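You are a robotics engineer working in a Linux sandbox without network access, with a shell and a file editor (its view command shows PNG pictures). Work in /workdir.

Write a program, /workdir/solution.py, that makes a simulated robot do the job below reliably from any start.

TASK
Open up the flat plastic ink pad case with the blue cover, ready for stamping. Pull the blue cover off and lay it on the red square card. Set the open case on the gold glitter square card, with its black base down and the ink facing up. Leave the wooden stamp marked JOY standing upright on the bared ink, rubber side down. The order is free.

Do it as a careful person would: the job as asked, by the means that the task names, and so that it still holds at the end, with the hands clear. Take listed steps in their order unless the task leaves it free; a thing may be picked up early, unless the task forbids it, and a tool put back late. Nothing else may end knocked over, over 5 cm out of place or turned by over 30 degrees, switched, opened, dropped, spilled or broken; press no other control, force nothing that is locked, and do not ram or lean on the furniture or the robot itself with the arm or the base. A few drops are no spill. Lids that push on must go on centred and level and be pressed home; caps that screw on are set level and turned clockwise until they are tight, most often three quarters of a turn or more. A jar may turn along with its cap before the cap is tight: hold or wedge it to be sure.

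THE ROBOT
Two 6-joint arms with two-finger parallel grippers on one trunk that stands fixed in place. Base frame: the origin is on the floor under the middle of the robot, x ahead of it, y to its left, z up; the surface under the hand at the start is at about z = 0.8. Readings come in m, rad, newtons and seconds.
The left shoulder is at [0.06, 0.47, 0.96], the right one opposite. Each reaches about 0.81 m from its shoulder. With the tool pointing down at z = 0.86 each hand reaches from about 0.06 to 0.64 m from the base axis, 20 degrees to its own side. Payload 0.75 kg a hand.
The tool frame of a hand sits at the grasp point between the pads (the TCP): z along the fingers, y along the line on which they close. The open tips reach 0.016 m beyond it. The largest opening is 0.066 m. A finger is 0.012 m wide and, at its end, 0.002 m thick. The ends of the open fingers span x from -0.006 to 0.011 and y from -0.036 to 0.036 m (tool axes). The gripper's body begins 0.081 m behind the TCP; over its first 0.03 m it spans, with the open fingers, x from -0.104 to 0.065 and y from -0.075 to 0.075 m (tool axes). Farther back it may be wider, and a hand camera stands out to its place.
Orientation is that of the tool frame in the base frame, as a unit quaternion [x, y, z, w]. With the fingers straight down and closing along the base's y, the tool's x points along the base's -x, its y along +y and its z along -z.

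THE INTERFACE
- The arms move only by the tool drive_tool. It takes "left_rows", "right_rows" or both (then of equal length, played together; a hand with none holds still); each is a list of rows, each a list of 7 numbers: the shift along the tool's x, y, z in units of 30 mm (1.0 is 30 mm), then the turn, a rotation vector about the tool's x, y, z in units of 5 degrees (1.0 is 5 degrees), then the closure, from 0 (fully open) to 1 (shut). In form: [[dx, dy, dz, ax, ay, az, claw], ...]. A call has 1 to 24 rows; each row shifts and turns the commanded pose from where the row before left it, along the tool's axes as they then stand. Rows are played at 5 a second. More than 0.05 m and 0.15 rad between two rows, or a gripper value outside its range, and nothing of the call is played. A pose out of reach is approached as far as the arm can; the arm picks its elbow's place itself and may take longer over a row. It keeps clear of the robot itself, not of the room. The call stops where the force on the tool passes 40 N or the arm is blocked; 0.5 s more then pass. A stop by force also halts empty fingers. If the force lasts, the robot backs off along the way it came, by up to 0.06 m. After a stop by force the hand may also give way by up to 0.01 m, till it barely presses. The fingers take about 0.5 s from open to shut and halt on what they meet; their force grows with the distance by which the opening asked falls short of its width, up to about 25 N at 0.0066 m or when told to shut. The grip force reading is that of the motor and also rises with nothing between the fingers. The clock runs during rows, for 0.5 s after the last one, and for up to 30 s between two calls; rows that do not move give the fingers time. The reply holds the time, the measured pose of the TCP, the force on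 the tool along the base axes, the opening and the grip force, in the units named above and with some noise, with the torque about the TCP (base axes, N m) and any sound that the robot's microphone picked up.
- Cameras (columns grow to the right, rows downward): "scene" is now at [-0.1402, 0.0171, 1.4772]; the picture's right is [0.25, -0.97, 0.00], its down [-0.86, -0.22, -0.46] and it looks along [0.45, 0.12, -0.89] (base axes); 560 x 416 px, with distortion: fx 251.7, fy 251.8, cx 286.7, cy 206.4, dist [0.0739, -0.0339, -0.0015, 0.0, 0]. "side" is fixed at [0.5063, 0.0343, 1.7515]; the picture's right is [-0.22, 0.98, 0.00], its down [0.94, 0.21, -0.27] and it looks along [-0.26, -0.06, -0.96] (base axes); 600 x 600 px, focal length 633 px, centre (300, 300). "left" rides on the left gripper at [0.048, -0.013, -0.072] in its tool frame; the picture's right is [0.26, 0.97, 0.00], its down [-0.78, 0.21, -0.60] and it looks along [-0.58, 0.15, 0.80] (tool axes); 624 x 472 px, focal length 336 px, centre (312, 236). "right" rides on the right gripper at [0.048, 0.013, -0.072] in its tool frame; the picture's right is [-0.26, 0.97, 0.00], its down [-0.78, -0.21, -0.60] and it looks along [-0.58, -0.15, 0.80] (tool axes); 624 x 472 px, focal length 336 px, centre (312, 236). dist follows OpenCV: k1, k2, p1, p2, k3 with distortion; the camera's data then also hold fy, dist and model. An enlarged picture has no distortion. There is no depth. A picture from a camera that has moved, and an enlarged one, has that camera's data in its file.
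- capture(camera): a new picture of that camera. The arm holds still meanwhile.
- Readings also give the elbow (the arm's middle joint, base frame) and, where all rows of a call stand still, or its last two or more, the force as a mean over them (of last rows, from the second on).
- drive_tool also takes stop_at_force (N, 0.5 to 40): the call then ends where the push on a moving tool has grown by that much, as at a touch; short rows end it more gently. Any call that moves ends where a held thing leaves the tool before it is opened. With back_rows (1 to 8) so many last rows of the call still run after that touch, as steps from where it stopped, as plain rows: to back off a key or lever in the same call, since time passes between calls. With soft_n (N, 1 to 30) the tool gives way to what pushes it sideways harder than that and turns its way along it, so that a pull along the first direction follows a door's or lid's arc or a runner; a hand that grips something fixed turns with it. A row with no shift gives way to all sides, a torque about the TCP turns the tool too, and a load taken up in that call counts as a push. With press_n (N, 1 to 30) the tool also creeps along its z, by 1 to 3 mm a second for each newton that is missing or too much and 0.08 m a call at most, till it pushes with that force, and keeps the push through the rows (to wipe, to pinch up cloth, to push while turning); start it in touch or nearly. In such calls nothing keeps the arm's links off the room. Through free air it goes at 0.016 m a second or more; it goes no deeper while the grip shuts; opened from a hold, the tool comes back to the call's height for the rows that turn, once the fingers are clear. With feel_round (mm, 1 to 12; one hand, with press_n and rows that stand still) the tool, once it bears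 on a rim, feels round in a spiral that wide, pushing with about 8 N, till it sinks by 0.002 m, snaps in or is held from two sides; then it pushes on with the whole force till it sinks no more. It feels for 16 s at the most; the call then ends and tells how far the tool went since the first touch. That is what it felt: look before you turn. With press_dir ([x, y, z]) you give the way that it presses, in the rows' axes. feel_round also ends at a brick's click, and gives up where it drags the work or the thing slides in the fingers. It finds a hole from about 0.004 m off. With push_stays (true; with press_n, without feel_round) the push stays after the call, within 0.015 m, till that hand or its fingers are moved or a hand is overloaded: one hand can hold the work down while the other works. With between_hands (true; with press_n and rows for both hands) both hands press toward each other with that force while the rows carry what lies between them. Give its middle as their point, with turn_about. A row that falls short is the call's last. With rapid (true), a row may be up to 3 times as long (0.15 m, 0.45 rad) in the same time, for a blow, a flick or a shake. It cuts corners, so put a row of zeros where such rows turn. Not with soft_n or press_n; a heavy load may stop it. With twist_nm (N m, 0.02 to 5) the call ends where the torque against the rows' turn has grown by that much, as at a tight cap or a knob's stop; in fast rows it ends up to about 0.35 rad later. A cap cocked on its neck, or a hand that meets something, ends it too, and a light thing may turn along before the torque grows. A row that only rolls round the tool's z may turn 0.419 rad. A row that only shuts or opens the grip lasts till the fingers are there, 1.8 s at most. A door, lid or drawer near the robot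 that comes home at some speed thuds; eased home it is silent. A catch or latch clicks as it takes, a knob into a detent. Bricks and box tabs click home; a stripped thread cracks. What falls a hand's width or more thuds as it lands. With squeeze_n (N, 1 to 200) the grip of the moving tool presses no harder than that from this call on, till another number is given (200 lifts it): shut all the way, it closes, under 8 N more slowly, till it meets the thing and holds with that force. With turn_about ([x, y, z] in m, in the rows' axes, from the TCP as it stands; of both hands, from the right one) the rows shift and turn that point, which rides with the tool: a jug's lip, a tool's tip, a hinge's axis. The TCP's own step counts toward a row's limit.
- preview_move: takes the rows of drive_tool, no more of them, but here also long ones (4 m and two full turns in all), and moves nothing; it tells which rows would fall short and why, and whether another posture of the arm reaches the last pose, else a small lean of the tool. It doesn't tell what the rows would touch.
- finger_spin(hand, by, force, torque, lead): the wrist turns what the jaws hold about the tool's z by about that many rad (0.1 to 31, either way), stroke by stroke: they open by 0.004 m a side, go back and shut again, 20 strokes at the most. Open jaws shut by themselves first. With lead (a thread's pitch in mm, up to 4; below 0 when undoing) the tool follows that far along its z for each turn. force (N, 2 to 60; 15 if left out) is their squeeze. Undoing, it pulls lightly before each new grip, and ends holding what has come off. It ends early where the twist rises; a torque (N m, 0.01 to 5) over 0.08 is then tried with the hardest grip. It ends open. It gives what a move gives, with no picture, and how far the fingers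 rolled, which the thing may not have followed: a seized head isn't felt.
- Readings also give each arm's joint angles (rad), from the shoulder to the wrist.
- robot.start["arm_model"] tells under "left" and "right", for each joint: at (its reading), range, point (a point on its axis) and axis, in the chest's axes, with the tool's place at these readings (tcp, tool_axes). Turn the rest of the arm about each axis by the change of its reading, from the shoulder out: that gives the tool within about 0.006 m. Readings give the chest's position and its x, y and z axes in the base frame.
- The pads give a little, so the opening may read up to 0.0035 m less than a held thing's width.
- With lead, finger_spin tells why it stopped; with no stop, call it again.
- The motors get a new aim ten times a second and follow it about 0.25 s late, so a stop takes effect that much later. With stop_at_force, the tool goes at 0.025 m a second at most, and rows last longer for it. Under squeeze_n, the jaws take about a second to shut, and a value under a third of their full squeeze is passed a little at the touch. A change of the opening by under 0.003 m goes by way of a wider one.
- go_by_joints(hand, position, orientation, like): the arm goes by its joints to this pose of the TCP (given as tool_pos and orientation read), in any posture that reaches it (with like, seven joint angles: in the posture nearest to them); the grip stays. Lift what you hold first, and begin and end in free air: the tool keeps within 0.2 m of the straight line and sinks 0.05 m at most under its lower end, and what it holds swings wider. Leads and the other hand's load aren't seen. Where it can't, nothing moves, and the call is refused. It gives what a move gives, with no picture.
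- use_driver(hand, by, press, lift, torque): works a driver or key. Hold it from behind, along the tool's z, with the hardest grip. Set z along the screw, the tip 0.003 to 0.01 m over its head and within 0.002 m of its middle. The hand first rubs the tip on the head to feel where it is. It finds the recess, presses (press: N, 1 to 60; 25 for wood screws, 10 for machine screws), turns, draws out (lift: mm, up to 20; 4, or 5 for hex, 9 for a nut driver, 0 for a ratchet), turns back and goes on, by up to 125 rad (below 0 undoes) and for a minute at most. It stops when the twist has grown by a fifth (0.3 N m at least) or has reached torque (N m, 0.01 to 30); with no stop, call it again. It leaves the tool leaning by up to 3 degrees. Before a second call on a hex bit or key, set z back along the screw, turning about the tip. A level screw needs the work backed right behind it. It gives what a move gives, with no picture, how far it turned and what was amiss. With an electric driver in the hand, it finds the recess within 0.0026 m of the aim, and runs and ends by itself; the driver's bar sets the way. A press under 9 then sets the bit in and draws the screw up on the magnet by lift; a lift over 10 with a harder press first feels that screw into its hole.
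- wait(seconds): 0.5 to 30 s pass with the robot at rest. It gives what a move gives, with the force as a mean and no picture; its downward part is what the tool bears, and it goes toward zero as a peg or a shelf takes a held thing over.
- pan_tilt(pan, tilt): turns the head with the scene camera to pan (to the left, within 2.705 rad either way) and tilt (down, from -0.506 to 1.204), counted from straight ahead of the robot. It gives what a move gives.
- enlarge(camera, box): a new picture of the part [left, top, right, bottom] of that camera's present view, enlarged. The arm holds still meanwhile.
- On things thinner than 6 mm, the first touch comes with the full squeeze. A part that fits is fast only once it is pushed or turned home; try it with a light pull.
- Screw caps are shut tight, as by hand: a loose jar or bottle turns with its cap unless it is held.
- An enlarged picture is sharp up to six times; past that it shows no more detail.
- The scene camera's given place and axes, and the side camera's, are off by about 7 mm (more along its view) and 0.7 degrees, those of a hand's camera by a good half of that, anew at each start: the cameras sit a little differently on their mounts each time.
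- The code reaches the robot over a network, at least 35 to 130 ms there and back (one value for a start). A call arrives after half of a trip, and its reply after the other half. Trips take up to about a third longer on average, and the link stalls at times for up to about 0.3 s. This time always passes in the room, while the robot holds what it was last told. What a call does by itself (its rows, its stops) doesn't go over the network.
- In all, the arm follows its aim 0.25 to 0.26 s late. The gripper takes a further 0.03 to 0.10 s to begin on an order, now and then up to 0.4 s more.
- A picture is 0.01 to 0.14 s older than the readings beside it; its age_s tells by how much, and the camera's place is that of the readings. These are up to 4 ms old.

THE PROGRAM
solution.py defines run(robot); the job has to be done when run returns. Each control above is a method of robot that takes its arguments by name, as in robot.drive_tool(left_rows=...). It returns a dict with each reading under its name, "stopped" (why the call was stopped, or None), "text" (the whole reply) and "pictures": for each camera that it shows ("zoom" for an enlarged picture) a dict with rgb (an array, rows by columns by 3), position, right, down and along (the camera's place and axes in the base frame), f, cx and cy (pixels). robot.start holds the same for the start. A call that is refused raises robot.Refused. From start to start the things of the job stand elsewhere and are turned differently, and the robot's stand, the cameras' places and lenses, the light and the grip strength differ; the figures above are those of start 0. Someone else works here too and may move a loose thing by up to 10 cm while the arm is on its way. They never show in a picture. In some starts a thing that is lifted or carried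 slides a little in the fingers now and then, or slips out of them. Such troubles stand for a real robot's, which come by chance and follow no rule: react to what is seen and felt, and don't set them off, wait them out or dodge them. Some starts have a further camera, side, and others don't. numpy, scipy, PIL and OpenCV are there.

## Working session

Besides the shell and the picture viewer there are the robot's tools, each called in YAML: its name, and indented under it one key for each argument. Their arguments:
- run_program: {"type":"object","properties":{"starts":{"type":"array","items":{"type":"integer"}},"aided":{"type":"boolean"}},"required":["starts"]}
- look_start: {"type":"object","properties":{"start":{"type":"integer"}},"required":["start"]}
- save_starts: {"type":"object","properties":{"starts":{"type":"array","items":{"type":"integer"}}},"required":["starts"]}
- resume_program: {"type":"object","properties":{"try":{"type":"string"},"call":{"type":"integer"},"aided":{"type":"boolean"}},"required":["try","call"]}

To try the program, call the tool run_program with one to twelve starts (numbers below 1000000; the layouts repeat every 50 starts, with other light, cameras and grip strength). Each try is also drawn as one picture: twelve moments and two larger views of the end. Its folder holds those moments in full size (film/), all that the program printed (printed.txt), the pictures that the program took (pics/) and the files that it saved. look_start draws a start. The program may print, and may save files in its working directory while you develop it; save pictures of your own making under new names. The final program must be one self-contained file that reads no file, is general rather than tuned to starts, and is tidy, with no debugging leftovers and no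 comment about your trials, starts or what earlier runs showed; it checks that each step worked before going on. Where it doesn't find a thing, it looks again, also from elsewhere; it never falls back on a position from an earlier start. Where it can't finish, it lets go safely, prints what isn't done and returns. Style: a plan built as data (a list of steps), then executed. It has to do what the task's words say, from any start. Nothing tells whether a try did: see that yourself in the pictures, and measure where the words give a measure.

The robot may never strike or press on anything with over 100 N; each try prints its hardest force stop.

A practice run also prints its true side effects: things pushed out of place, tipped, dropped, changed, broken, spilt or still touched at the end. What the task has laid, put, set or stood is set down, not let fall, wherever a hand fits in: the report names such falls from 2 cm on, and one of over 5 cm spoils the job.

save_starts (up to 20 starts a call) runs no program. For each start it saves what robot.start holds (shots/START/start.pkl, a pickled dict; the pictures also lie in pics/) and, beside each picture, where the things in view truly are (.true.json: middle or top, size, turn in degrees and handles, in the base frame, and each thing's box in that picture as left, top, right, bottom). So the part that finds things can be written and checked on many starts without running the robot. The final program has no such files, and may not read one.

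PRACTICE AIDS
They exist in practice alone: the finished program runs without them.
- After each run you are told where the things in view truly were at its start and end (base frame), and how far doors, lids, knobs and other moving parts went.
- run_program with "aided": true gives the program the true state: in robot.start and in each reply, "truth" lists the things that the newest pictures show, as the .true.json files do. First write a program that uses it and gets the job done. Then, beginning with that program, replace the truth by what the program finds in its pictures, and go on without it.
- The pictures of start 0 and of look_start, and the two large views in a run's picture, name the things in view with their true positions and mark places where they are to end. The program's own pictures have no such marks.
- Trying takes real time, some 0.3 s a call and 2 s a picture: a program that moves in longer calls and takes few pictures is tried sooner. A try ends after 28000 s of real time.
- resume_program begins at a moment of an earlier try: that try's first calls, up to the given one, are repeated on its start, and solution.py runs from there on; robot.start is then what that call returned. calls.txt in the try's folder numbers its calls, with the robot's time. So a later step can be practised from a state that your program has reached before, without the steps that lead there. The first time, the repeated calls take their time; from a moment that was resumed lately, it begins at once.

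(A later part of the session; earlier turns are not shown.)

View /workdir/pics/m.png

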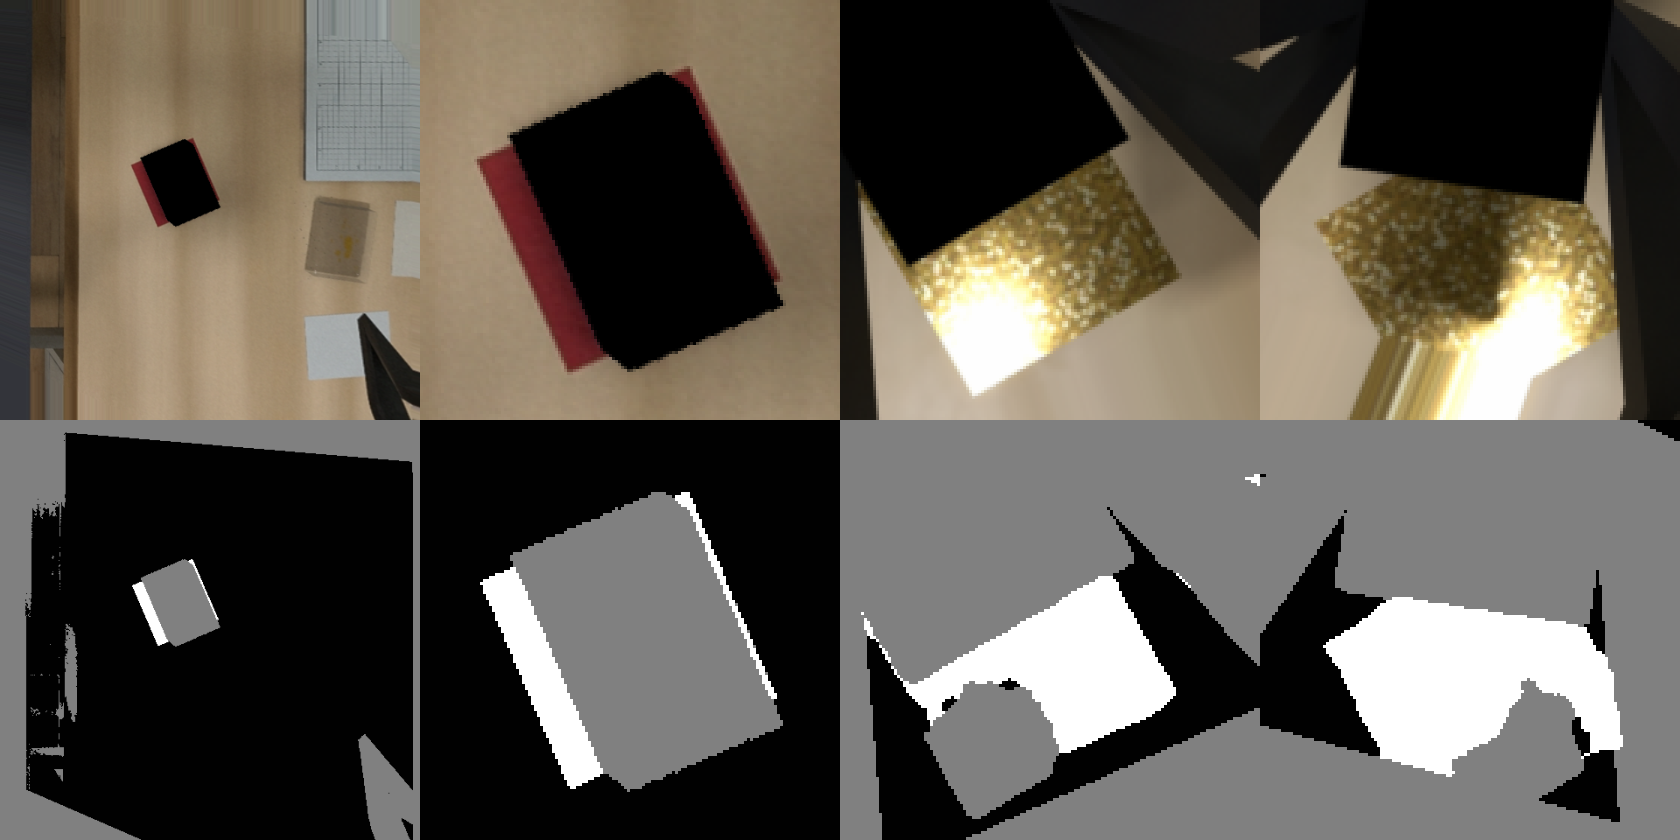

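```bash
cd /workdir && cat build.sh && wc -l dev/*.py && cat dev/p1_base.py
```

```text
#!/bin/bash
cd /workdir; cat dev/p1_base.py dev/p2_vision.py dev/p3_arm.py dev/p4_job.py > solution.py
[ "$1" = dev ] && cat dev/tail.py >> solution.py
python -c "import ast;ast.parse(open('solution.py').read())"; python -m pyflakes solution.py 2>/dev/null; wc -l solution.py
   25 dev/an1.py
   20 dev/dbg.py
    7 dev/ed.py
   23 dev/fing.py
   58 dev/fing2.py
   26 dev/gold.py
   13 dev/headshow.py
   18 dev/ink.py
   10 dev/ink2.py
   38 dev/kin.py
   13 dev/lead.py
    8 dev/lib.py
   81 dev/mot.py
  116 dev/p1_base.py
  310 dev/p2_vision.py
  137 dev/p3_arm.py
  427 dev/p4_job.py
   27 dev/rect.py
   20 dev/redo.py
   15 dev/show.py
   13 dev/side.py
   18 dev/t2.py
   27 dev/t_vis.py
   56 dev/tail.py
   11 dev/tip.py
   21 dev/v1.py
 1538 total
"""Open the ink pad: cover onto the red card, open case onto the gold card, JOY stamp onto the ink.

The cover is a friction fit, so one hand holds the case down while the other pulls the cover off.
The head camera tells roughly where things are. Each hand then measures them with its own camera,
against its own fingertips, because the arms' readings are some millimetres and degrees off.
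Lengths are in metres and angles in radians, in the base frame.
"""
from contextlib import suppress
from dataclasses import dataclass, replace
from itertools import product
from typing import Callable

import cv2
import numpy as np
from scipy.ndimage import map_coordinates
from scipy.spatial.transform import Rotation

TABLE = 0.8
UP = np.array([0.0, 0.0, 1.0])
DEG = np.pi / 180
MM = 0.001


@dataclass(frozen=True)
class Thing:
    """A loose thing. Its mark is the coloured part or the label by which the cameras know it."""
    name: str
    look: str             # "cover", "ink", "red", "gold" or "label"
    size: tuple           # length, width, height
    mark: tuple           # a slab: length, width, lower and upper height, corner radius
    foot: tuple = None    # a dark slab under the mark, if that has the sharper outline

    @property
    def symmetry(self):
        """The least turn after which it has the same outline."""
        return np.pi / 2 if self.size[0] == self.size[1] else np.pi


CASE = Thing("closed case", "cover", (0.075, 0.052, 0.018), (0.075, 0.052, 0.007, 0.018, 0.003))
COVER = Thing("blue cover", "cover", (0.075, 0.052, 0.011), (0.075, 0.052, 0.0, 0.011, 0.003))
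PAD = Thing("open case", "ink", (0.075, 0.052, 0.0135), (0.066, 0.043, 0.009, 0.0135, 0.002),
            foot=(0.075, 0.052, 0.0, 0.007, 0.002))
STAMP = Thing("JOY stamp", "label", (0.050, 0.030, 0.026), (0.0455, 0.0256, 0.026, 0.026, 0.0018))
RED = Thing("red card", "red", (0.08, 0.08, 0.0), (0.08, 0.08, 0.0, 0.0, 0.0))
GOLD = Thing("gold card", "gold", (0.08, 0.08, 0.0), (0.08, 0.08, 0.0, 0.0, 0.0))


class Trouble(Exception):
    """A step did not go as it should."""


class OutOfReach(Trouble):
    """No single hand can both take a thing and set it down where it belongs."""


# ---------------------------------------------------------------- geometry

def rotation(vector):
    return Rotation.from_rotvec(vector).as_matrix()


def rotation_vector(matrix):
    return Rotation.from_matrix(matrix).as_rotvec()


def squared(axes):
    """The rotation whose columns are nearest to these three axes."""
    return Rotation.from_matrix(np.transpose(axes)).as_matrix()


def about_up(angle):
    return rotation(UP * angle)


def wrap(angle, period=2 * np.pi):
    return (angle + period / 2) % period - period / 2


@dataclass(frozen=True)
class Pose:
    """A place and axes. Things have theirs in the middle of their underside, x along their length."""
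    p: np.ndarray
    R: np.ndarray

    def __matmul__(self, other):
        return Pose(self.p + self.R @ other.p, self.R @ other.R)

    def inverse(self):
        return Pose(-self.R.T @ self.p, self.R.T)

    def carry(self, points):
        return self.p + points @ self.R.T

    def shifted(self, by):
        return Pose(self.p + by, self.R)

    def turned(self, angle):
        return Pose(self.p, self.R @ about_up(angle))

    @property
    def yaw(self):
        return np.arctan2(self.R[1, 0], self.R[0, 0])

    @property
    def tilt(self):
        return np.arccos(np.clip(self.R[2, 2], -1, 1))


def level(xy, yaw, z=TABLE):
    return Pose(np.array([xy[0], xy[1], z]), about_up(yaw))


def apart(a, b):
    return np.linalg.norm(a.p[:2] - b.p[:2])
```

```bash
cd /workdir && cat dev/p2_vision.py
```

```text
# ---------------------------------------------------------------- vision

# Strokes of the stamp's label in mm from its middle, and their width.
LETTERS = [[(-6.3, 6.6), (-6.3, -4.6), (-7.3, -6.2), (-9.6, -6.2), (-10.6, -4.6), (-10.6, -1.5)],
           [(-2.1, -4.8), (-2.1, 4.8), (-1, 6.3), (1.2, 6.3), (2.3, 4.8), (2.3, -4.8), (1.2, -6.3),
            (-1, -6.3), (-2.1, -4.8)],
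           [(6.1, 6.5), (8.3, -0.3), (8.3, -6.5)], [(10.3, 6.5), (8.3, -0.3)]]
LETTER_WIDTH, BORDER_WIDTH = 2.8, 0.8

# Outline of the fingers in the left hand's camera: four corners each, in tool axes, with y counted
# from the jaw's face. The right hand's camera is its mirror image.
FINGERS = np.array([[[14.5, -16.5, -16.6], [8.8, 0.5, 16.9], [-1.2, 0.8, 15.8], [-15.3, -3.1, -20.1]],
                    [[14.6, 15.8, -15.1], [8.6, 0.4, 16.4], [-1.8, 0.5, 16.5], [-16.1, 4.7, -20.8]]]) * MM


@dataclass(frozen=True)
class View:
    """A picture without distortion and the pose of its camera (axes: right, down, along)."""
    rgb: np.ndarray
    camera: Pose
    f: float
    centre: np.ndarray

    @staticmethod
    def of(picture):
        camera = Pose(np.array(picture["position"]), squared([picture[axis] for axis in ("right", "down", "along")]))
        return View(np.asarray(picture["rgb"], np.float32), camera, picture["f"],
                    np.array([picture["cx"], picture["cy"]]) - 0.5)

    def pixels(self, points):
        ray = (points - self.camera.p) @ self.camera.R
        return self.centre + self.f * ray[..., :2] / np.maximum(ray[..., 2:], 1e-3)

    def from_above(self, middle, half, z, step):
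        """The plane at height z as a map (rows along y, columns along x), where it is seen, its grid."""
        xs, ys = (m + np.arange(-h, h, step) for m, h in zip(middle, half))
        grid = np.dstack(np.meshgrid(xs, ys) + (np.full((len(ys), len(xs)), z),))
        uv = self.pixels(grid).astype(np.float32)
        shrink = self.f * step / abs(self.camera.p[2] - z)
        rgb = blur(self.rgb, 0.4 * shrink) if shrink > 1.5 else self.rgb
        seen = ((uv > 0) & (uv < np.array(rgb.shape[1::-1]) - 1)).all(axis=2)
        return cv2.remap(rgb, uv, None, cv2.INTER_LINEAR, borderMode=cv2.BORDER_REPLICATE), seen, grid

    def without(self, thing, pose):
        """The view with a thing blacked out, so that it counts as hiding what is behind it."""
        length, width, height = np.add(thing.size, 0.002)
        corners = np.array(list(product((-length / 2, length / 2), (-width / 2, width / 2), (0, height))))
        outline = cv2.convexHull(np.int32(self.pixels(pose.carry(corners)).round()))
        return replace(self, rgb=cv2.fillConvexPoly(self.rgb.copy(), outline, (0, 0, 0)))


def blur(image, sigma):
    return cv2.GaussianBlur(image, (0, 0), sigma)


def disc(size):
    return cv2.getStructuringElement(cv2.MORPH_ELLIPSE, (size, size))


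def reshaped(mask, operation, size):
    return cv2.morphologyEx(np.uint8(mask), operation, disc(size)) > 0


def evidence(rgb, seen, look):
    """For a map in 1 mm steps: 1 where a look shows, -1 where it doesn't, 0 where it may be hidden."""
    r, g, b = np.moveaxis(blur(rgb, 0.8), 2, 0)
    grey = rgb.mean(axis=2)
    wood = seen & (r > 1.15 * b) & (grey > 45)
    if wood.sum() < 100:
        return np.zeros(seen.shape, np.float32)
    blue = reshaped((b - r > 0.22 * (b + r + 20)) & (b - g > 0.1 * (b + g + 20)), cv2.MORPH_CLOSE, 13)
    hidden = blue | (grey < 0.42 * np.median(grey[wood]))
    if look == "red":
        shows = r - g > 0.3 * (r + g + 20)
    elif look == "gold":
        yellow = blur((g - b) / (g + b + 20), 1.2)
        sparkle = np.abs(blur(grey, 0.6) - blur(grey, 2.0)) / (blur(grey, 2.0) + 10)
        sparkle = cv2.medianBlur(np.uint8(np.minimum(blur(sparkle, 1.0) * 1000, 255)), 7) / 1000
        shows = (yellow - np.median(yellow[wood]) + 3 * sparkle > 0.2) & (sparkle > 0.012) & (yellow > 0.1)
        shows &= r - g < 0.3 * (r + g + 20)
        glare = reshaped(np.minimum(r, g) > 240, cv2.MORPH_CLOSE, 9)
        hidden = reshaped((hidden | glare) & ~shows, cv2.MORPH_DILATE, 5)
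        shows = reshaped(shows | hidden | ~seen, cv2.MORPH_ERODE, 5) & ~hidden
    else:
        count, patches = cv2.connectedComponents(np.uint8(blue & seen))
        strokes = reshaped(blue, cv2.MORPH_ERODE, 5) & (cv2.morphologyEx(r, cv2.MORPH_TOPHAT, disc(9)) > 0.3 * b)
        lettered = (np.bincount(patches[strokes], minlength=count) > 80)[patches]
        shows = blue & (lettered == (look == "cover"))
    return np.float32(np.where(shows, 1, np.where(hidden, 0, -1)) * seen)


def rectangle_kernels(length, width, yaw, step):
    """Weights of a turned rectangle and of a band around it."""
    reach = int((np.hypot(length, width) / 2 + 0.012) / step)
    x, y = np.meshgrid(*[np.arange(-reach, reach + 1) * step] * 2)
    out = np.maximum(np.abs(x * np.cos(yaw) + y * np.sin(yaw)) - length / 2,
                     np.abs(y * np.cos(yaw) - x * np.sin(yaw)) - width / 2)
    inside = np.clip(0.5 - out / step, 0, 1)
    band = np.clip(0.5 - (out - 0.008) / step, 0, 1) - inside
    return np.float32(inside / inside.sum()), np.float32(band / band.sum())


def match_colour(view, thing, middle, half, floor, expected):
    """The place of a coloured mark that most of the picture speaks for and little against, with a score.

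    A mark that is partly hidden fits in several ways: of these, the one nearest the expected pose wins.
    """
    length, width, low, high, _ = thing.mark
    rgb, seen, grid = view.from_above(middle, np.add(half, 0.06), floor + (low + high) / 2, MM)
    votes = evidence(rgb, seen, thing.look)
    allowed = (np.abs(grid[..., :2] - middle) <= half).all(axis=2)
    nearness = np.exp(-np.square((grid - expected.p)[..., :2] / 0.025).sum(axis=2)) if expected else 0 * votes
    best = (0.0, None)
    for step, yaws in ((2, np.arange(0, thing.symmetry, 4 * DEG)), (1, np.arange(-3, 4) * DEG)):
        pro, contra = (blur(np.maximum(sign * votes, 0), 0.4 * step)[::step, ::step] for sign in (1, -1))
        best, yaws = (0.0, None), yaws + (best[1].yaw if best[1] else 0)
        for yaw in yaws:
            inside, band = rectangle_kernels(length, width, yaw, step * MM)
            shown, missing, framed, spilt = (cv2.filter2D(image, -1, kernel, borderType=cv2.BORDER_CONSTANT)
                                             for kernel in (inside, band) for image in
                                             ((pro, contra) if kernel is inside else (contra, pro)))
            score = (shown + framed / 2 - missing - spilt / 2) / 1.5
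            score *= allowed[::step, ::step] & (shown > 0.12) & (missing < 0.25 * shown + 0.04) & (spilt < 0.45)
            if expected:
                score *= 1 + 0.3 * nearness[::step, ::step] * np.exp(-(wrap(yaw - expected.yaw, thing.symmetry) / 0.3) ** 2)
            at = np.unravel_index(score.argmax(), score.shape)
            if score[at] > best[0]:
                best = (score[at], level(grid[::step, ::step][at], yaw, floor))
        if best[1] is None:
            break
    return best


def label_template():
    """The stamp's top in 1 mm steps: light wood, dark letters and border."""
    image = np.full((290, 490), 255, np.uint8)
    length, width = STAMP.mark[0] / MM / 2, STAMP.mark[1] / MM / 2
    border = [(-length, -width), (length, -width), (length, width), (-length, width), (-length, -width)]
    for line, thickness in [(stroke, LETTER_WIDTH) for stroke in LETTERS] + [(border, BORDER_WIDTH)]:
        cv2.polylines(image, [np.int32(np.array(line) * 10 + (245, 145))], False, 0, int(thickness * 10))
    return blur(np.float32(cv2.resize(image, (49, 29), interpolation=cv2.INTER_AREA)), 0.9)


def match_label(view, thing, middle, half, floor):
    rgb, seen, grid = view.from_above(middle, np.add(half, 0.03), floor + thing.mark[3], MM)
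    grey = blur(rgb.mean(axis=2), 0.7)
    smooth = blur(rgb, 8)
    likely = seen & (smooth[..., 0] > 1.15 * smooth[..., 2]) & (np.abs(grid[..., :2] - middle) <= half).all(axis=2)
    letters = (blur(grey, 14) - blur(grey, 5)) / (blur(grey, 14) + 10) * likely
    peaks = np.argwhere((letters == cv2.dilate(letters, np.ones((15, 15)))) & (letters > 0.03))
    template, best = label_template(), (0.0, None)
    for row, column in sorted(peaks, key=lambda at: -letters[tuple(at)])[:25]:
        for yaw in np.arange(0, 360, 4) * DEG:
            axes = about_up(yaw)[:2, :2]
            onto_map = np.c_[axes, np.array([column, row]) - axes @ (33, 23)]
            patch = cv2.warpAffine(grey, onto_map, (67, 47), flags=cv2.INTER_LINEAR | cv2.WARP_INVERSE_MAP)
            _, score, _, corner = cv2.minMaxLoc(cv2.matchTemplate(patch, template, cv2.TM_CCOEFF_NORMED))
            if score > best[0]:
                best = (score, level(grid[row, column, :2] + axes @ np.subtract(corner, 9) * MM, yaw, floor))
    return best


def search(view, thing, middle, half, floor, expected):
    """A score and the rough pose (or None) of a thing that rests at height floor within half of middle."""
    area = np.asarray(middle[:2]), np.broadcast_to(half, 2), floor
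    if thing.look == "label":
        (score, pose), least = match_label(view, thing, *area), 0.6
    else:
        (score, pose), least = match_colour(view, thing, *area, expected), 0.2
    return (score, pose) if score > least else (0.0, None)


def slab_points(length, width, low, high, radius):
    """Points on a rounded slab whose hull is its outline from any side."""
    bevel = min(0.0015, (high - low) / 4)
    rings = [(low, 0.0), (high - bevel, 0.0), (high - 0.3 * bevel, 0.3 * bevel), (high, bevel)]
    return np.array([[sx * (length / 2 - radius + (radius - inset) * np.cos(angle)),
                      sy * (width / 2 - radius + (radius - inset) * np.sin(angle)), z]
                     for sx in (-1, 1) for sy in (-1, 1) for z, inset in rings
                     for angle in np.linspace(0, np.pi / 2, 4)])


def sample_outline(corners, pixels):
    """Points along a chain of corners, some four pixels apart, and their normals in the picture."""
    points, normals = [], []
    for a, b, way in zip(corners, corners[1:], np.diff(pixels, axis=0)):
        count = int(np.linalg.norm(way) / 4)
        if count >= 4:
            points.append(a + np.outer((np.arange(1, count - 1) + 0.5) / count, b - a))
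            normals.append(np.tile([way[1], -way[0]] / np.linalg.norm(way), (count - 2, 1)))
    if not points:
        return np.zeros((0, 3)), np.zeros((0, 2))
    return np.vstack(points), np.vstack(normals)


def find_edges(image, pixels, normals, reach, line):
    """Along each normal: how far off the strongest fall (or dark line) lies, and how strong it is."""
    offsets = np.arange(-reach - 3, reach + 3.01, 0.5)
    at = pixels[:, None] + offsets[:, None] * normals[:, None]
    profile = map_coordinates(image, [at[..., 1], at[..., 0]], order=1, cval=np.nan)
    if line:
        response = np.minimum(profile[:, :-8], profile[:, 8:]) - profile[:, 4:-4]
    else:
        response = profile[:, 2:-6] - profile[:, 6:-2]
    response, offsets = np.nan_to_num(response), offsets[4:-4]
    strength = response.max(axis=1)
    close = np.abs(offsets - offsets[response.argmax(axis=1), None]) <= 2
    weight = np.maximum(response - 0.5 * strength[:, None], 0) * close + 1e-9
    return (weight * offsets).sum(axis=1) / weight.sum(axis=1), strength


def fit_outline(view, image, outline, pose, slack, reaches, line=False):
    """Shift and turn a pose till its outline lies on the image's edges; slack bounds the six changes.

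    outline(pose) gives points in the pose's axes and their normals. Returns the pose and the share
    of the outline that the picture confirms.
    """
    def moved(change):
        return Pose(pose.p + change[:3], rotation(change[3:]) @ pose.R)

    change, share = np.zeros(6), 0.0
    for reach in reaches:
        points, normals = outline(moved(change))
        if len(points) < 12:
            return pose, 0.0
        pixels = view.pixels(moved(change).carry(points))
        offset, strength = find_edges(image, pixels, normals, reach, line)
        clear = strength > max(5.0, 0.15 * np.percentile(strength, 80))
        slopes = np.array([((view.pixels(moved(change + nudge).carry(points)) - pixels) * normals).sum(axis=1)
                           for nudge in np.eye(6) * 1e-5]).T / 1e-5
        step, prior = np.zeros(6), 1 / np.square(slack)
        for scale in np.geomspace(reach, max(0.5, reach / 6), 6):
            weight = clear / (1 + ((offset - slopes @ step) / scale) ** 2) ** 2 / (2 + reach) * 2
            step = np.linalg.solve(slopes.T @ (slopes * weight[:, None]) + np.diag(prior),
                                   slopes.T @ (weight * offset) - prior * change)
        change = change + step
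        share = np.mean(clear & (np.abs(offset - slopes @ step) < 1.0))
    return moved(change), share


def refine(view, thing, pose, slack):
    """The exact pose of a thing, from the outline of its mark, and the share of it that was seen."""
    r, g, b = np.moveaxis(blur(view.rgb, 0.7), 2, 0)
    image = {"cover": b - r, "ink": np.minimum(b - r, 0), "red": r - g, "label": (r + g) / 2}[thing.look]
    image[reshaped(~view.rgb.any(axis=2), cv2.MORPH_DILATE, 5)] = np.nan
    model = np.vstack([slab_points(*slab) for slab in (thing.mark, thing.foot) if slab])

    def outline(guess):
        pixels = view.pixels(guess.carry(model))
        hull = cv2.convexHull(np.float32(pixels), returnPoints=False)[:, 0]
        hull = np.append(hull, hull[0])
        return sample_outline(model[hull], pixels[hull])

    scale = view.f * MM / np.linalg.norm(view.camera.p - pose.p)
    wide = max(4.0, scale * (3 if thing.look == "label" else 7))
    return fit_outline(view, image, outline, pose, np.array(slack), (wide, wide, wide / 2, 3, 2, 2),
                       line=thing.look == "label")


def locate_fingers(view, tool, opening, mirrored):
    """Where the tool is as its camera sees it, given where it is read, and the share of outline seen."""
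    fingers = FINGERS + np.array([[[0, -0.5, 0]], [[0, 0.5, 0]]]) * opening
    fingers = [fingers[0, ::-1], fingers[1]]
    if mirrored:
        fingers = [finger[::-1] * (1, -1, 1) for finger in fingers]

    def outline(guess):
        parts = [sample_outline(finger[::-1], view.pixels(guess.carry(finger[::-1]))) for finger in fingers]
        return tuple(np.vstack(part) for part in zip(*parts))

    image = -blur(np.minimum(view.rgb.mean(axis=2), 130), 0.7)
    return fit_outline(view, image, outline, tool, np.array([0.005] * 3 + [0.004] * 3), (30, 24, 12, 6, 3, 2))


# How far a fit may shift (x, y, z) and turn (about x, y, z) from where it begins.
ANYHOW = (0.02, 0.02, 0.02, 0.1, 0.1, 0.2)
LEVEL = (0.005, 0.005, 0.004, 0.002, 0.002, 0.05)
ON_THE_TABLE = (0.005, 0.005, 0.0001, 0.001, 0.001, 0.05)


def locate(view, thing, middle, half, floor, expected, slack):
    """A score and the pose (or None) of a thing, made exact by its outline where enough of that shows."""
    score, pose = search(view, thing, middle, half, floor, expected)
    if pose and thing is not GOLD:
        exact, share = refine(view, thing, pose, slack)
        if share > 0.35:
            return score, exact
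    return score, pose


def overview(views, last):
    """Where the things are in these (view, middle, half), given where they were last."""
    def find(thing, among):
        fits = [(*locate(view, thing, middle, half, TABLE, last.get(thing), ON_THE_TABLE), view.camera.p)
                for view, middle, half in among]
        return max(fits, key=lambda fit: fit[0])[1:]

    seen, eyes, rest = {}, {}, views
    for thing in (STAMP, PAD, COVER, RED, GOLD):
        seen[thing], eyes[thing] = find(thing, rest)
        if seen[thing] and thing in (STAMP, COVER):
            rest = [(view.without(thing, seen[thing]), middle, half) for view, middle, half in rest]
    if seen[STAMP] and seen[PAD]:
        ray = eyes[STAMP] - seen[STAMP].p - UP * STAMP.size[2]
        on_ink = seen[STAMP].shifted(ray / ray[2] * PAD.size[2])
        if apart(on_ink, seen[PAD]) < 0.035:
            seen[STAMP] = on_ink
    if seen[COVER] and not seen[PAD] and (PAD not in last or apart(seen[COVER], last[PAD]) < 0.04):
        seen[CASE], seen[COVER] = find(CASE, views)[0], None
    return {thing: pose for thing, pose in seen.items() if pose}
```

```bash
cd /workdir && cat dev/p3_arm.py dev/tail.py dev/lib.py dev/tip.py dev/ed.py
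```

```text
# ---------------------------------------------------------------- arms

JOINTS = [0, 1, 3, 4, 5, 6]                   # which of the seven readings are joints
FULL_OPENING = 0.066
TIP = np.array([-1.5, 0.0, 16.2]) * MM        # the lowest corner of a leaning finger, in tool axes

# A joint only follows once its command leads it by this much (falling, rising): friction and sag.
LEAD = np.array([[-3, -27, -7, -3, -4, -3], [3, 11, 8, 3, 4, 3]]) * 0.001


def hand_axes(heading, lean):
    """Fingers down, the camera's side towards heading, the wrist leaning back from there."""
    return about_up(heading) @ np.diag([1.0, -1.0, -1.0]) @ rotation([0, lean, 0])


class Arm:
    """An arm's kinematics, its last readings and its last command."""

    def __init__(self, start, side):
        model = start["arm_model"][side]
        chest = Pose(np.array(start["chest position"]), squared(start["chest axes"]))
        axes = np.array(model["axis"])[JOINTS] @ chest.R.T
        self.side = side
        self.axes = axes / np.linalg.norm(axes, axis=1, keepdims=True)
        self.points = chest.carry(np.array(model["point"])[JOINTS])
        self.limits = np.array(model["range"])[JOINTS].T
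        self.model_q = np.array(model["at"])[JOINTS]
        self.model_tool = chest @ Pose(np.array(model["tcp"]), squared(model["tool_axes"]))
        self.claw = 0.0
        self.skew = np.eye(3)             # turns the tool's axes as they are read into the true ones
        self.fingers = np.zeros(3)        # how far off its reading the hand's camera sees the tool
        self.floor = TABLE                # the height at which this arm last met the table
        self.load = self.held = None      # the thing between the fingers, and its pose in tool axes
        self.origin = None                # where the load can be put back
        self.read(start)
        self.forget_command()

    def read(self, reply):
        self.reading = Pose(np.array(reply[self.side + "_tool_pos"]),
                            Rotation.from_quat(reply[self.side + "_orientation"]).as_matrix())
        self.opening = reply[self.side + "_opening"]
        q = np.array(reply[self.side + "_joint angles"])[JOINTS]
        exact = self.solve(self.reading, q)
        self.q = q if exact is None else exact

    def forget_command(self):
        self.aim, self.aim_q = self.reading, self.q

    @property
    def tool(self):
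        return Pose(self.reading.p, self.skew @ self.reading.R)

    def corrected(self, view):
        """A view of this hand's camera, placed so that it sees the fingers just where the tool is."""
        mount = (self.reading.inverse() @ view.camera).shifted(-self.fingers)
        return replace(view, camera=self.tool @ mount)

    def straighten(self, seen, axes):
        """Correct the tool's axes, given the true axes of a thing that it has seen; returns its pose then."""
        in_tool = self.tool.inverse() @ seen
        skew = axes @ seen.R.T @ self.skew
        if skew[2, 2] > np.cos(7 * DEG) and np.linalg.norm(rotation_vector(skew)) < 11 * DEG:
            self.skew = skew
        return self.tool @ in_tool

    def forward(self, q):
        """The tool's pose at these joint angles, and its Jacobian."""
        link, axes, points = Pose(np.zeros(3), np.eye(3)), [], []
        for axis, point, turn in zip(self.axes, self.points, rotation(self.axes * (q - self.model_q)[:, None])):
            axes.append(link.R @ axis)
            points.append(link.carry(point))
            link = link @ Pose(point - turn @ point, turn)
        tool = link @ self.model_tool
        return tool, np.vstack([np.cross(axes, tool.p - points).T, np.transpose(axes)])

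    def solve(self, goal, q):
        """Joint angles near q that put the tool at goal, or None."""
        for _ in range(12):
            tool, jacobian = self.forward(q)
            error = np.r_[goal.p - tool.p, rotation_vector(goal.R @ tool.R.T)]
            if np.abs(error).max() < 1e-5:
                return q
            step = np.linalg.solve(jacobian.T @ jacobian + 1e-6 * np.eye(6), jacobian.T @ error)
            q = np.clip(q + step / max(1.0, np.abs(step).max() / 0.3), *self.limits)
        return None

    def route(self, goal, q, stride=0.025):
        """Joint angles along a straight way from q to goal, turning whichever way the wrist can; or None."""
        start, goal = self.forward(q)[0], Pose(goal.p, self.skew.T @ goal.R)
        shorter = wrap(2 * np.arctan2(*Rotation.from_matrix(goal.R @ start.R.T).as_quat()[2:]))
        for turn in (shorter, shorter - np.copysign(2 * np.pi, shorter)):
            bend = rotation_vector(start.R.T @ about_up(-turn) @ goal.R)
            length = max(np.linalg.norm(goal.p - start.p), (abs(turn) + np.linalg.norm(bend)) / 4)
            way = [q]
            for part in np.linspace(0, 1, int(length / stride) + 2)[1:]:
                axes = about_up(turn * part) @ start.R @ rotation(bend * part)
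                way.append(self.solve(Pose(start.p + part * (goal.p - start.p), axes), way[-1]))
                if way[-1] is None:
                    break
            else:
                return np.array(way)
        return None

    def strain(self, goals):
        """How near the joints come to their limits at a series of goals: about 1 at ease, inf out of reach."""
        q, worst = self.q, 0.0
        for goal in goals:
            way = self.route(goal, q, stride=0.08)
            if way is None:
                return np.inf
            q = way[-1]
            spare = min((q - self.limits[0]).min(), (self.limits[1] - q).min(), q[2] - 22 * DEG)
            worst = max(worst, 1 + (15 * DEG / spare) ** 2 if spare > 8 * DEG else np.inf)
        return worst

    def rows_along(self, way):
        """Rows that make the joints follow a way: each command leads its joint in the way it goes."""
        rows, last, lead = [], way[0], np.clip(self.aim_q - self.q, *LEAD)
        for q in way[1:]:
            moving = np.abs(q - last) > 0.001
            lead = np.where(moving, np.where(q > last, LEAD[1], LEAD[0]), lead)
            last = np.where(moving, q, last)
            rows += self.rows_to(q + lead)
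        return rows

    def rows_to(self, q):
        """Rows for drive_tool that take the command to these joint angles."""
        step = self.aim.inverse() @ self.forward(q)[0]
        count = int(max(np.linalg.norm(step.p) / 0.045, np.linalg.norm(rotation_vector(step.R)) / 0.13)) + 1
        rows = []
        for part in np.linspace(self.aim_q, q, count + 1)[1:]:
            aim = self.forward(part)[0]
            step, self.aim, self.aim_q = self.aim.inverse() @ aim, aim, part
            rows.append(np.r_[step.p / 0.03, rotation_vector(step.R) / (5 * DEG), self.claw].tolist())
        return rows


# ---- development wrapper
import pickle, traceback, time
np.set_printoptions(precision=1, suppress=True, linewidth=200)
TN = {'closed case': 'blue ink pad', 'open case': 'blue ink pad', 'blue cover': 'blue ink pad lid', 'JOY stamp': 'joy stamp', 'red card': 'red square card', 'gold card': 'gold glitter card'}
class Proxy:
    def __init__(s, robot):
        s._r = robot; s.start = robot.start; s.Refused = robot.Refused; s.truth = {}; s.n = 0; s.log = []; s.last = robot.start; s.f = open('trace.txt', 'w')
        for t in robot.start.get('truth', []): s.truth[t['name']] = t
    def __getattr__(s, name):
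        def call(**kw):
            r = getattr(s._r, name)(**kw); s.n += 1
            for t in r.get('truth', []): s.truth[t['name']] = t
            if name == 'drive_tool':
                h = 'left' if 'left_rows' in kw else 'right'; s.last = r
                s.note('  %s %2d rows -> %s op %.1f F %s | other z %.1f op %.1f %s' % (h[0], len(kw[h + '_rows']), np.array(r[h + '_tool_pos']) * 1000, r[h + '_opening'] * 1000, np.array(r[h + '_contact_force']),
                       r[('left' if h == 'right' else 'right') + '_tool_pos'][2] * 1000, r[('left' if h == 'right' else 'right') + '_opening'] * 1000, r['text'] if r['stopped'] or 'sound' in r['text'] or 'short' in r['text'] else ''))
            return r
        return call
    def note(s, text):
        s.f.write('%3d %s\n' % (s.n, text)); s.f.flush()
PX = None
def fmt(p): return 'None' if p is None else '%s yaw %.1f tilt %s' % (p.p * 1000, p.yaw / DEG, p.R[:2, 2] / DEG)
def tr(name):
    t = PX.truth.get(TN[name]); return t and '%s y%d t%d' % (np.round(np.array(t['centre']) * 1000).astype(int).tolist(), t['yaw'], t['tilt'])
def pack(v): return (np.uint8(v.rgb), v.camera.p, v.camera.R, v.f, v.centre)
_sight, _overview, _run, _print, _picture = Bench.sight, overview, run, print, Bench.picture
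def print(*a):
    _print(*a); PX.note(' '.join(map(str, a)))
def picture(self, cam):
    self.lastview = _picture(self, cam); return self.lastview
def sight(self, arm, thing, guess, *a, **k):
    p = None
    try:
        p = _sight(self, arm, thing, guess, *a, **k); return p
    finally:
        v = arm.corrected(self.lastview); h = arm.load and arm.tool @ arm.held
        PX.log.append(('hand', PX.n, pack(v), thing.name, (guess.p, guess.R), (a, k, arm.load and (arm.load.name, h.p, h.R)), p and (p.p, p.R), dict(PX.truth)))
        PX.note('SEE %s %s %s | off %s | true %s' % (arm.side[0], thing.name, fmt(p), p and (p.p - guess.p) * 1000, tr(thing.name)))
Bench.sight, Bench.picture = sight, picture
def overview(views, *a):
    s = _overview(views, *a)
    PX.log.append(('head', PX.n, [(pack(v), m, h) for v, m, h in views], {t.name: (p.p, p.R) for t, p in s.items()}, dict(PX.truth)))
    for t, p in s.items(): PX.note('HEAD %s %s | true %s' % (t.name, fmt(p), tr(t.name)))
    return s
def run(robot):
    global PX
    PX = Proxy(robot)
    try: _run(PX)
    finally:
        pickle.dump(PX.log, open('log.pkl', 'wb'))
        T = PX.truth
        if T:
            for a, b in (('blue ink pad lid', 'red square card'), ('blue ink pad', 'gold glitter card'), ('joy stamp', 'blue ink pad')):
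                if a in T and b in T: print('RESULT', a, np.round((np.array(T[a]['centre']) - T[b]['centre']) * 1000), 'yaw %.0f' % (wrap((T[a]['yaw'] - T[b]['yaw']) * DEG, np.pi / 2) / DEG), 'tilt', T[a]['tilt'])
import pickle,sys,glob,time,re
for _f in ('p1_base','p2_vision'): exec(open(f'/workdir/dev/{_f}.py').read())
np.set_printoptions(precision=1,suppress=True,linewidth=200)
def unpack(v): return View(np.float32(v[0]),Pose(v[1],v[2]),v[3],v[4])
def load(run): return pickle.load(open(glob.glob(f'/workdir/runs/{run}*/log.pkl')[0],'rb'))
THINGS={t.name:t for t in (CASE,COVER,PAD,STAMP,RED,GOLD)}
TN = {'closed case': 'blue ink pad', 'open case': 'blue ink pad', 'blue cover': 'blue ink pad lid', 'JOY stamp': 'joy stamp', 'red card': 'red square card', 'gold card': 'gold glitter card'}
def save(name,im): cv2.imwrite('/workdir/pics/'+name,np.uint8(np.clip(im,0,255))[...,::-1])
import sys; sys.path.insert(0,'/workdir/dev')
from lib import *
L=load('017_start15'); ims=[]
c=np.array([0.385,-0.16,0.815])
e=[e for e in L if e[0]=='hand' and e[1]==204][0]; a=unpack(e[2]).rgb
e=[e for e in L if e[0]=='head' and len(e[2])>11][0]
for v,m,h in e[2]:
    v=unpack(v); uv=v.pixels(c); s=v.f/np.linalg.norm(v.camera.p-c)*0.055
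    if (uv>0).all() and (uv<v.rgb.shape[1::-1]).all():
        M=np.array([[s/236,0,uv[0]-s],[0,s/236,uv[1]-s]]); ims.append(cv2.warpAffine(v.rgb,M,(472,472),flags=cv2.INTER_CUBIC|cv2.WARP_INVERSE_MAP)); print(v.camera.p*1000,v.f,v.rgb.shape)
save('m.png',np.hstack([a[:,100:572]]+ims[:3]))
class Ed:
    def __init__(s,p): s.p='/workdir/dev/'+p; s.s=open(s.p).read()
    def swap(s,a,b,new):
        i=s.s.index(a); j=s.s.index(b,i); s.s=s.s[:i]+new+s.s[j:]; return s
    def rep(s,a,b):
        assert s.s.count(a)==1,(a,s.s.count(a)); s.s=s.s.replace(a,b); return s
    def save(s): open(s.p,'w').write(s.s)
```

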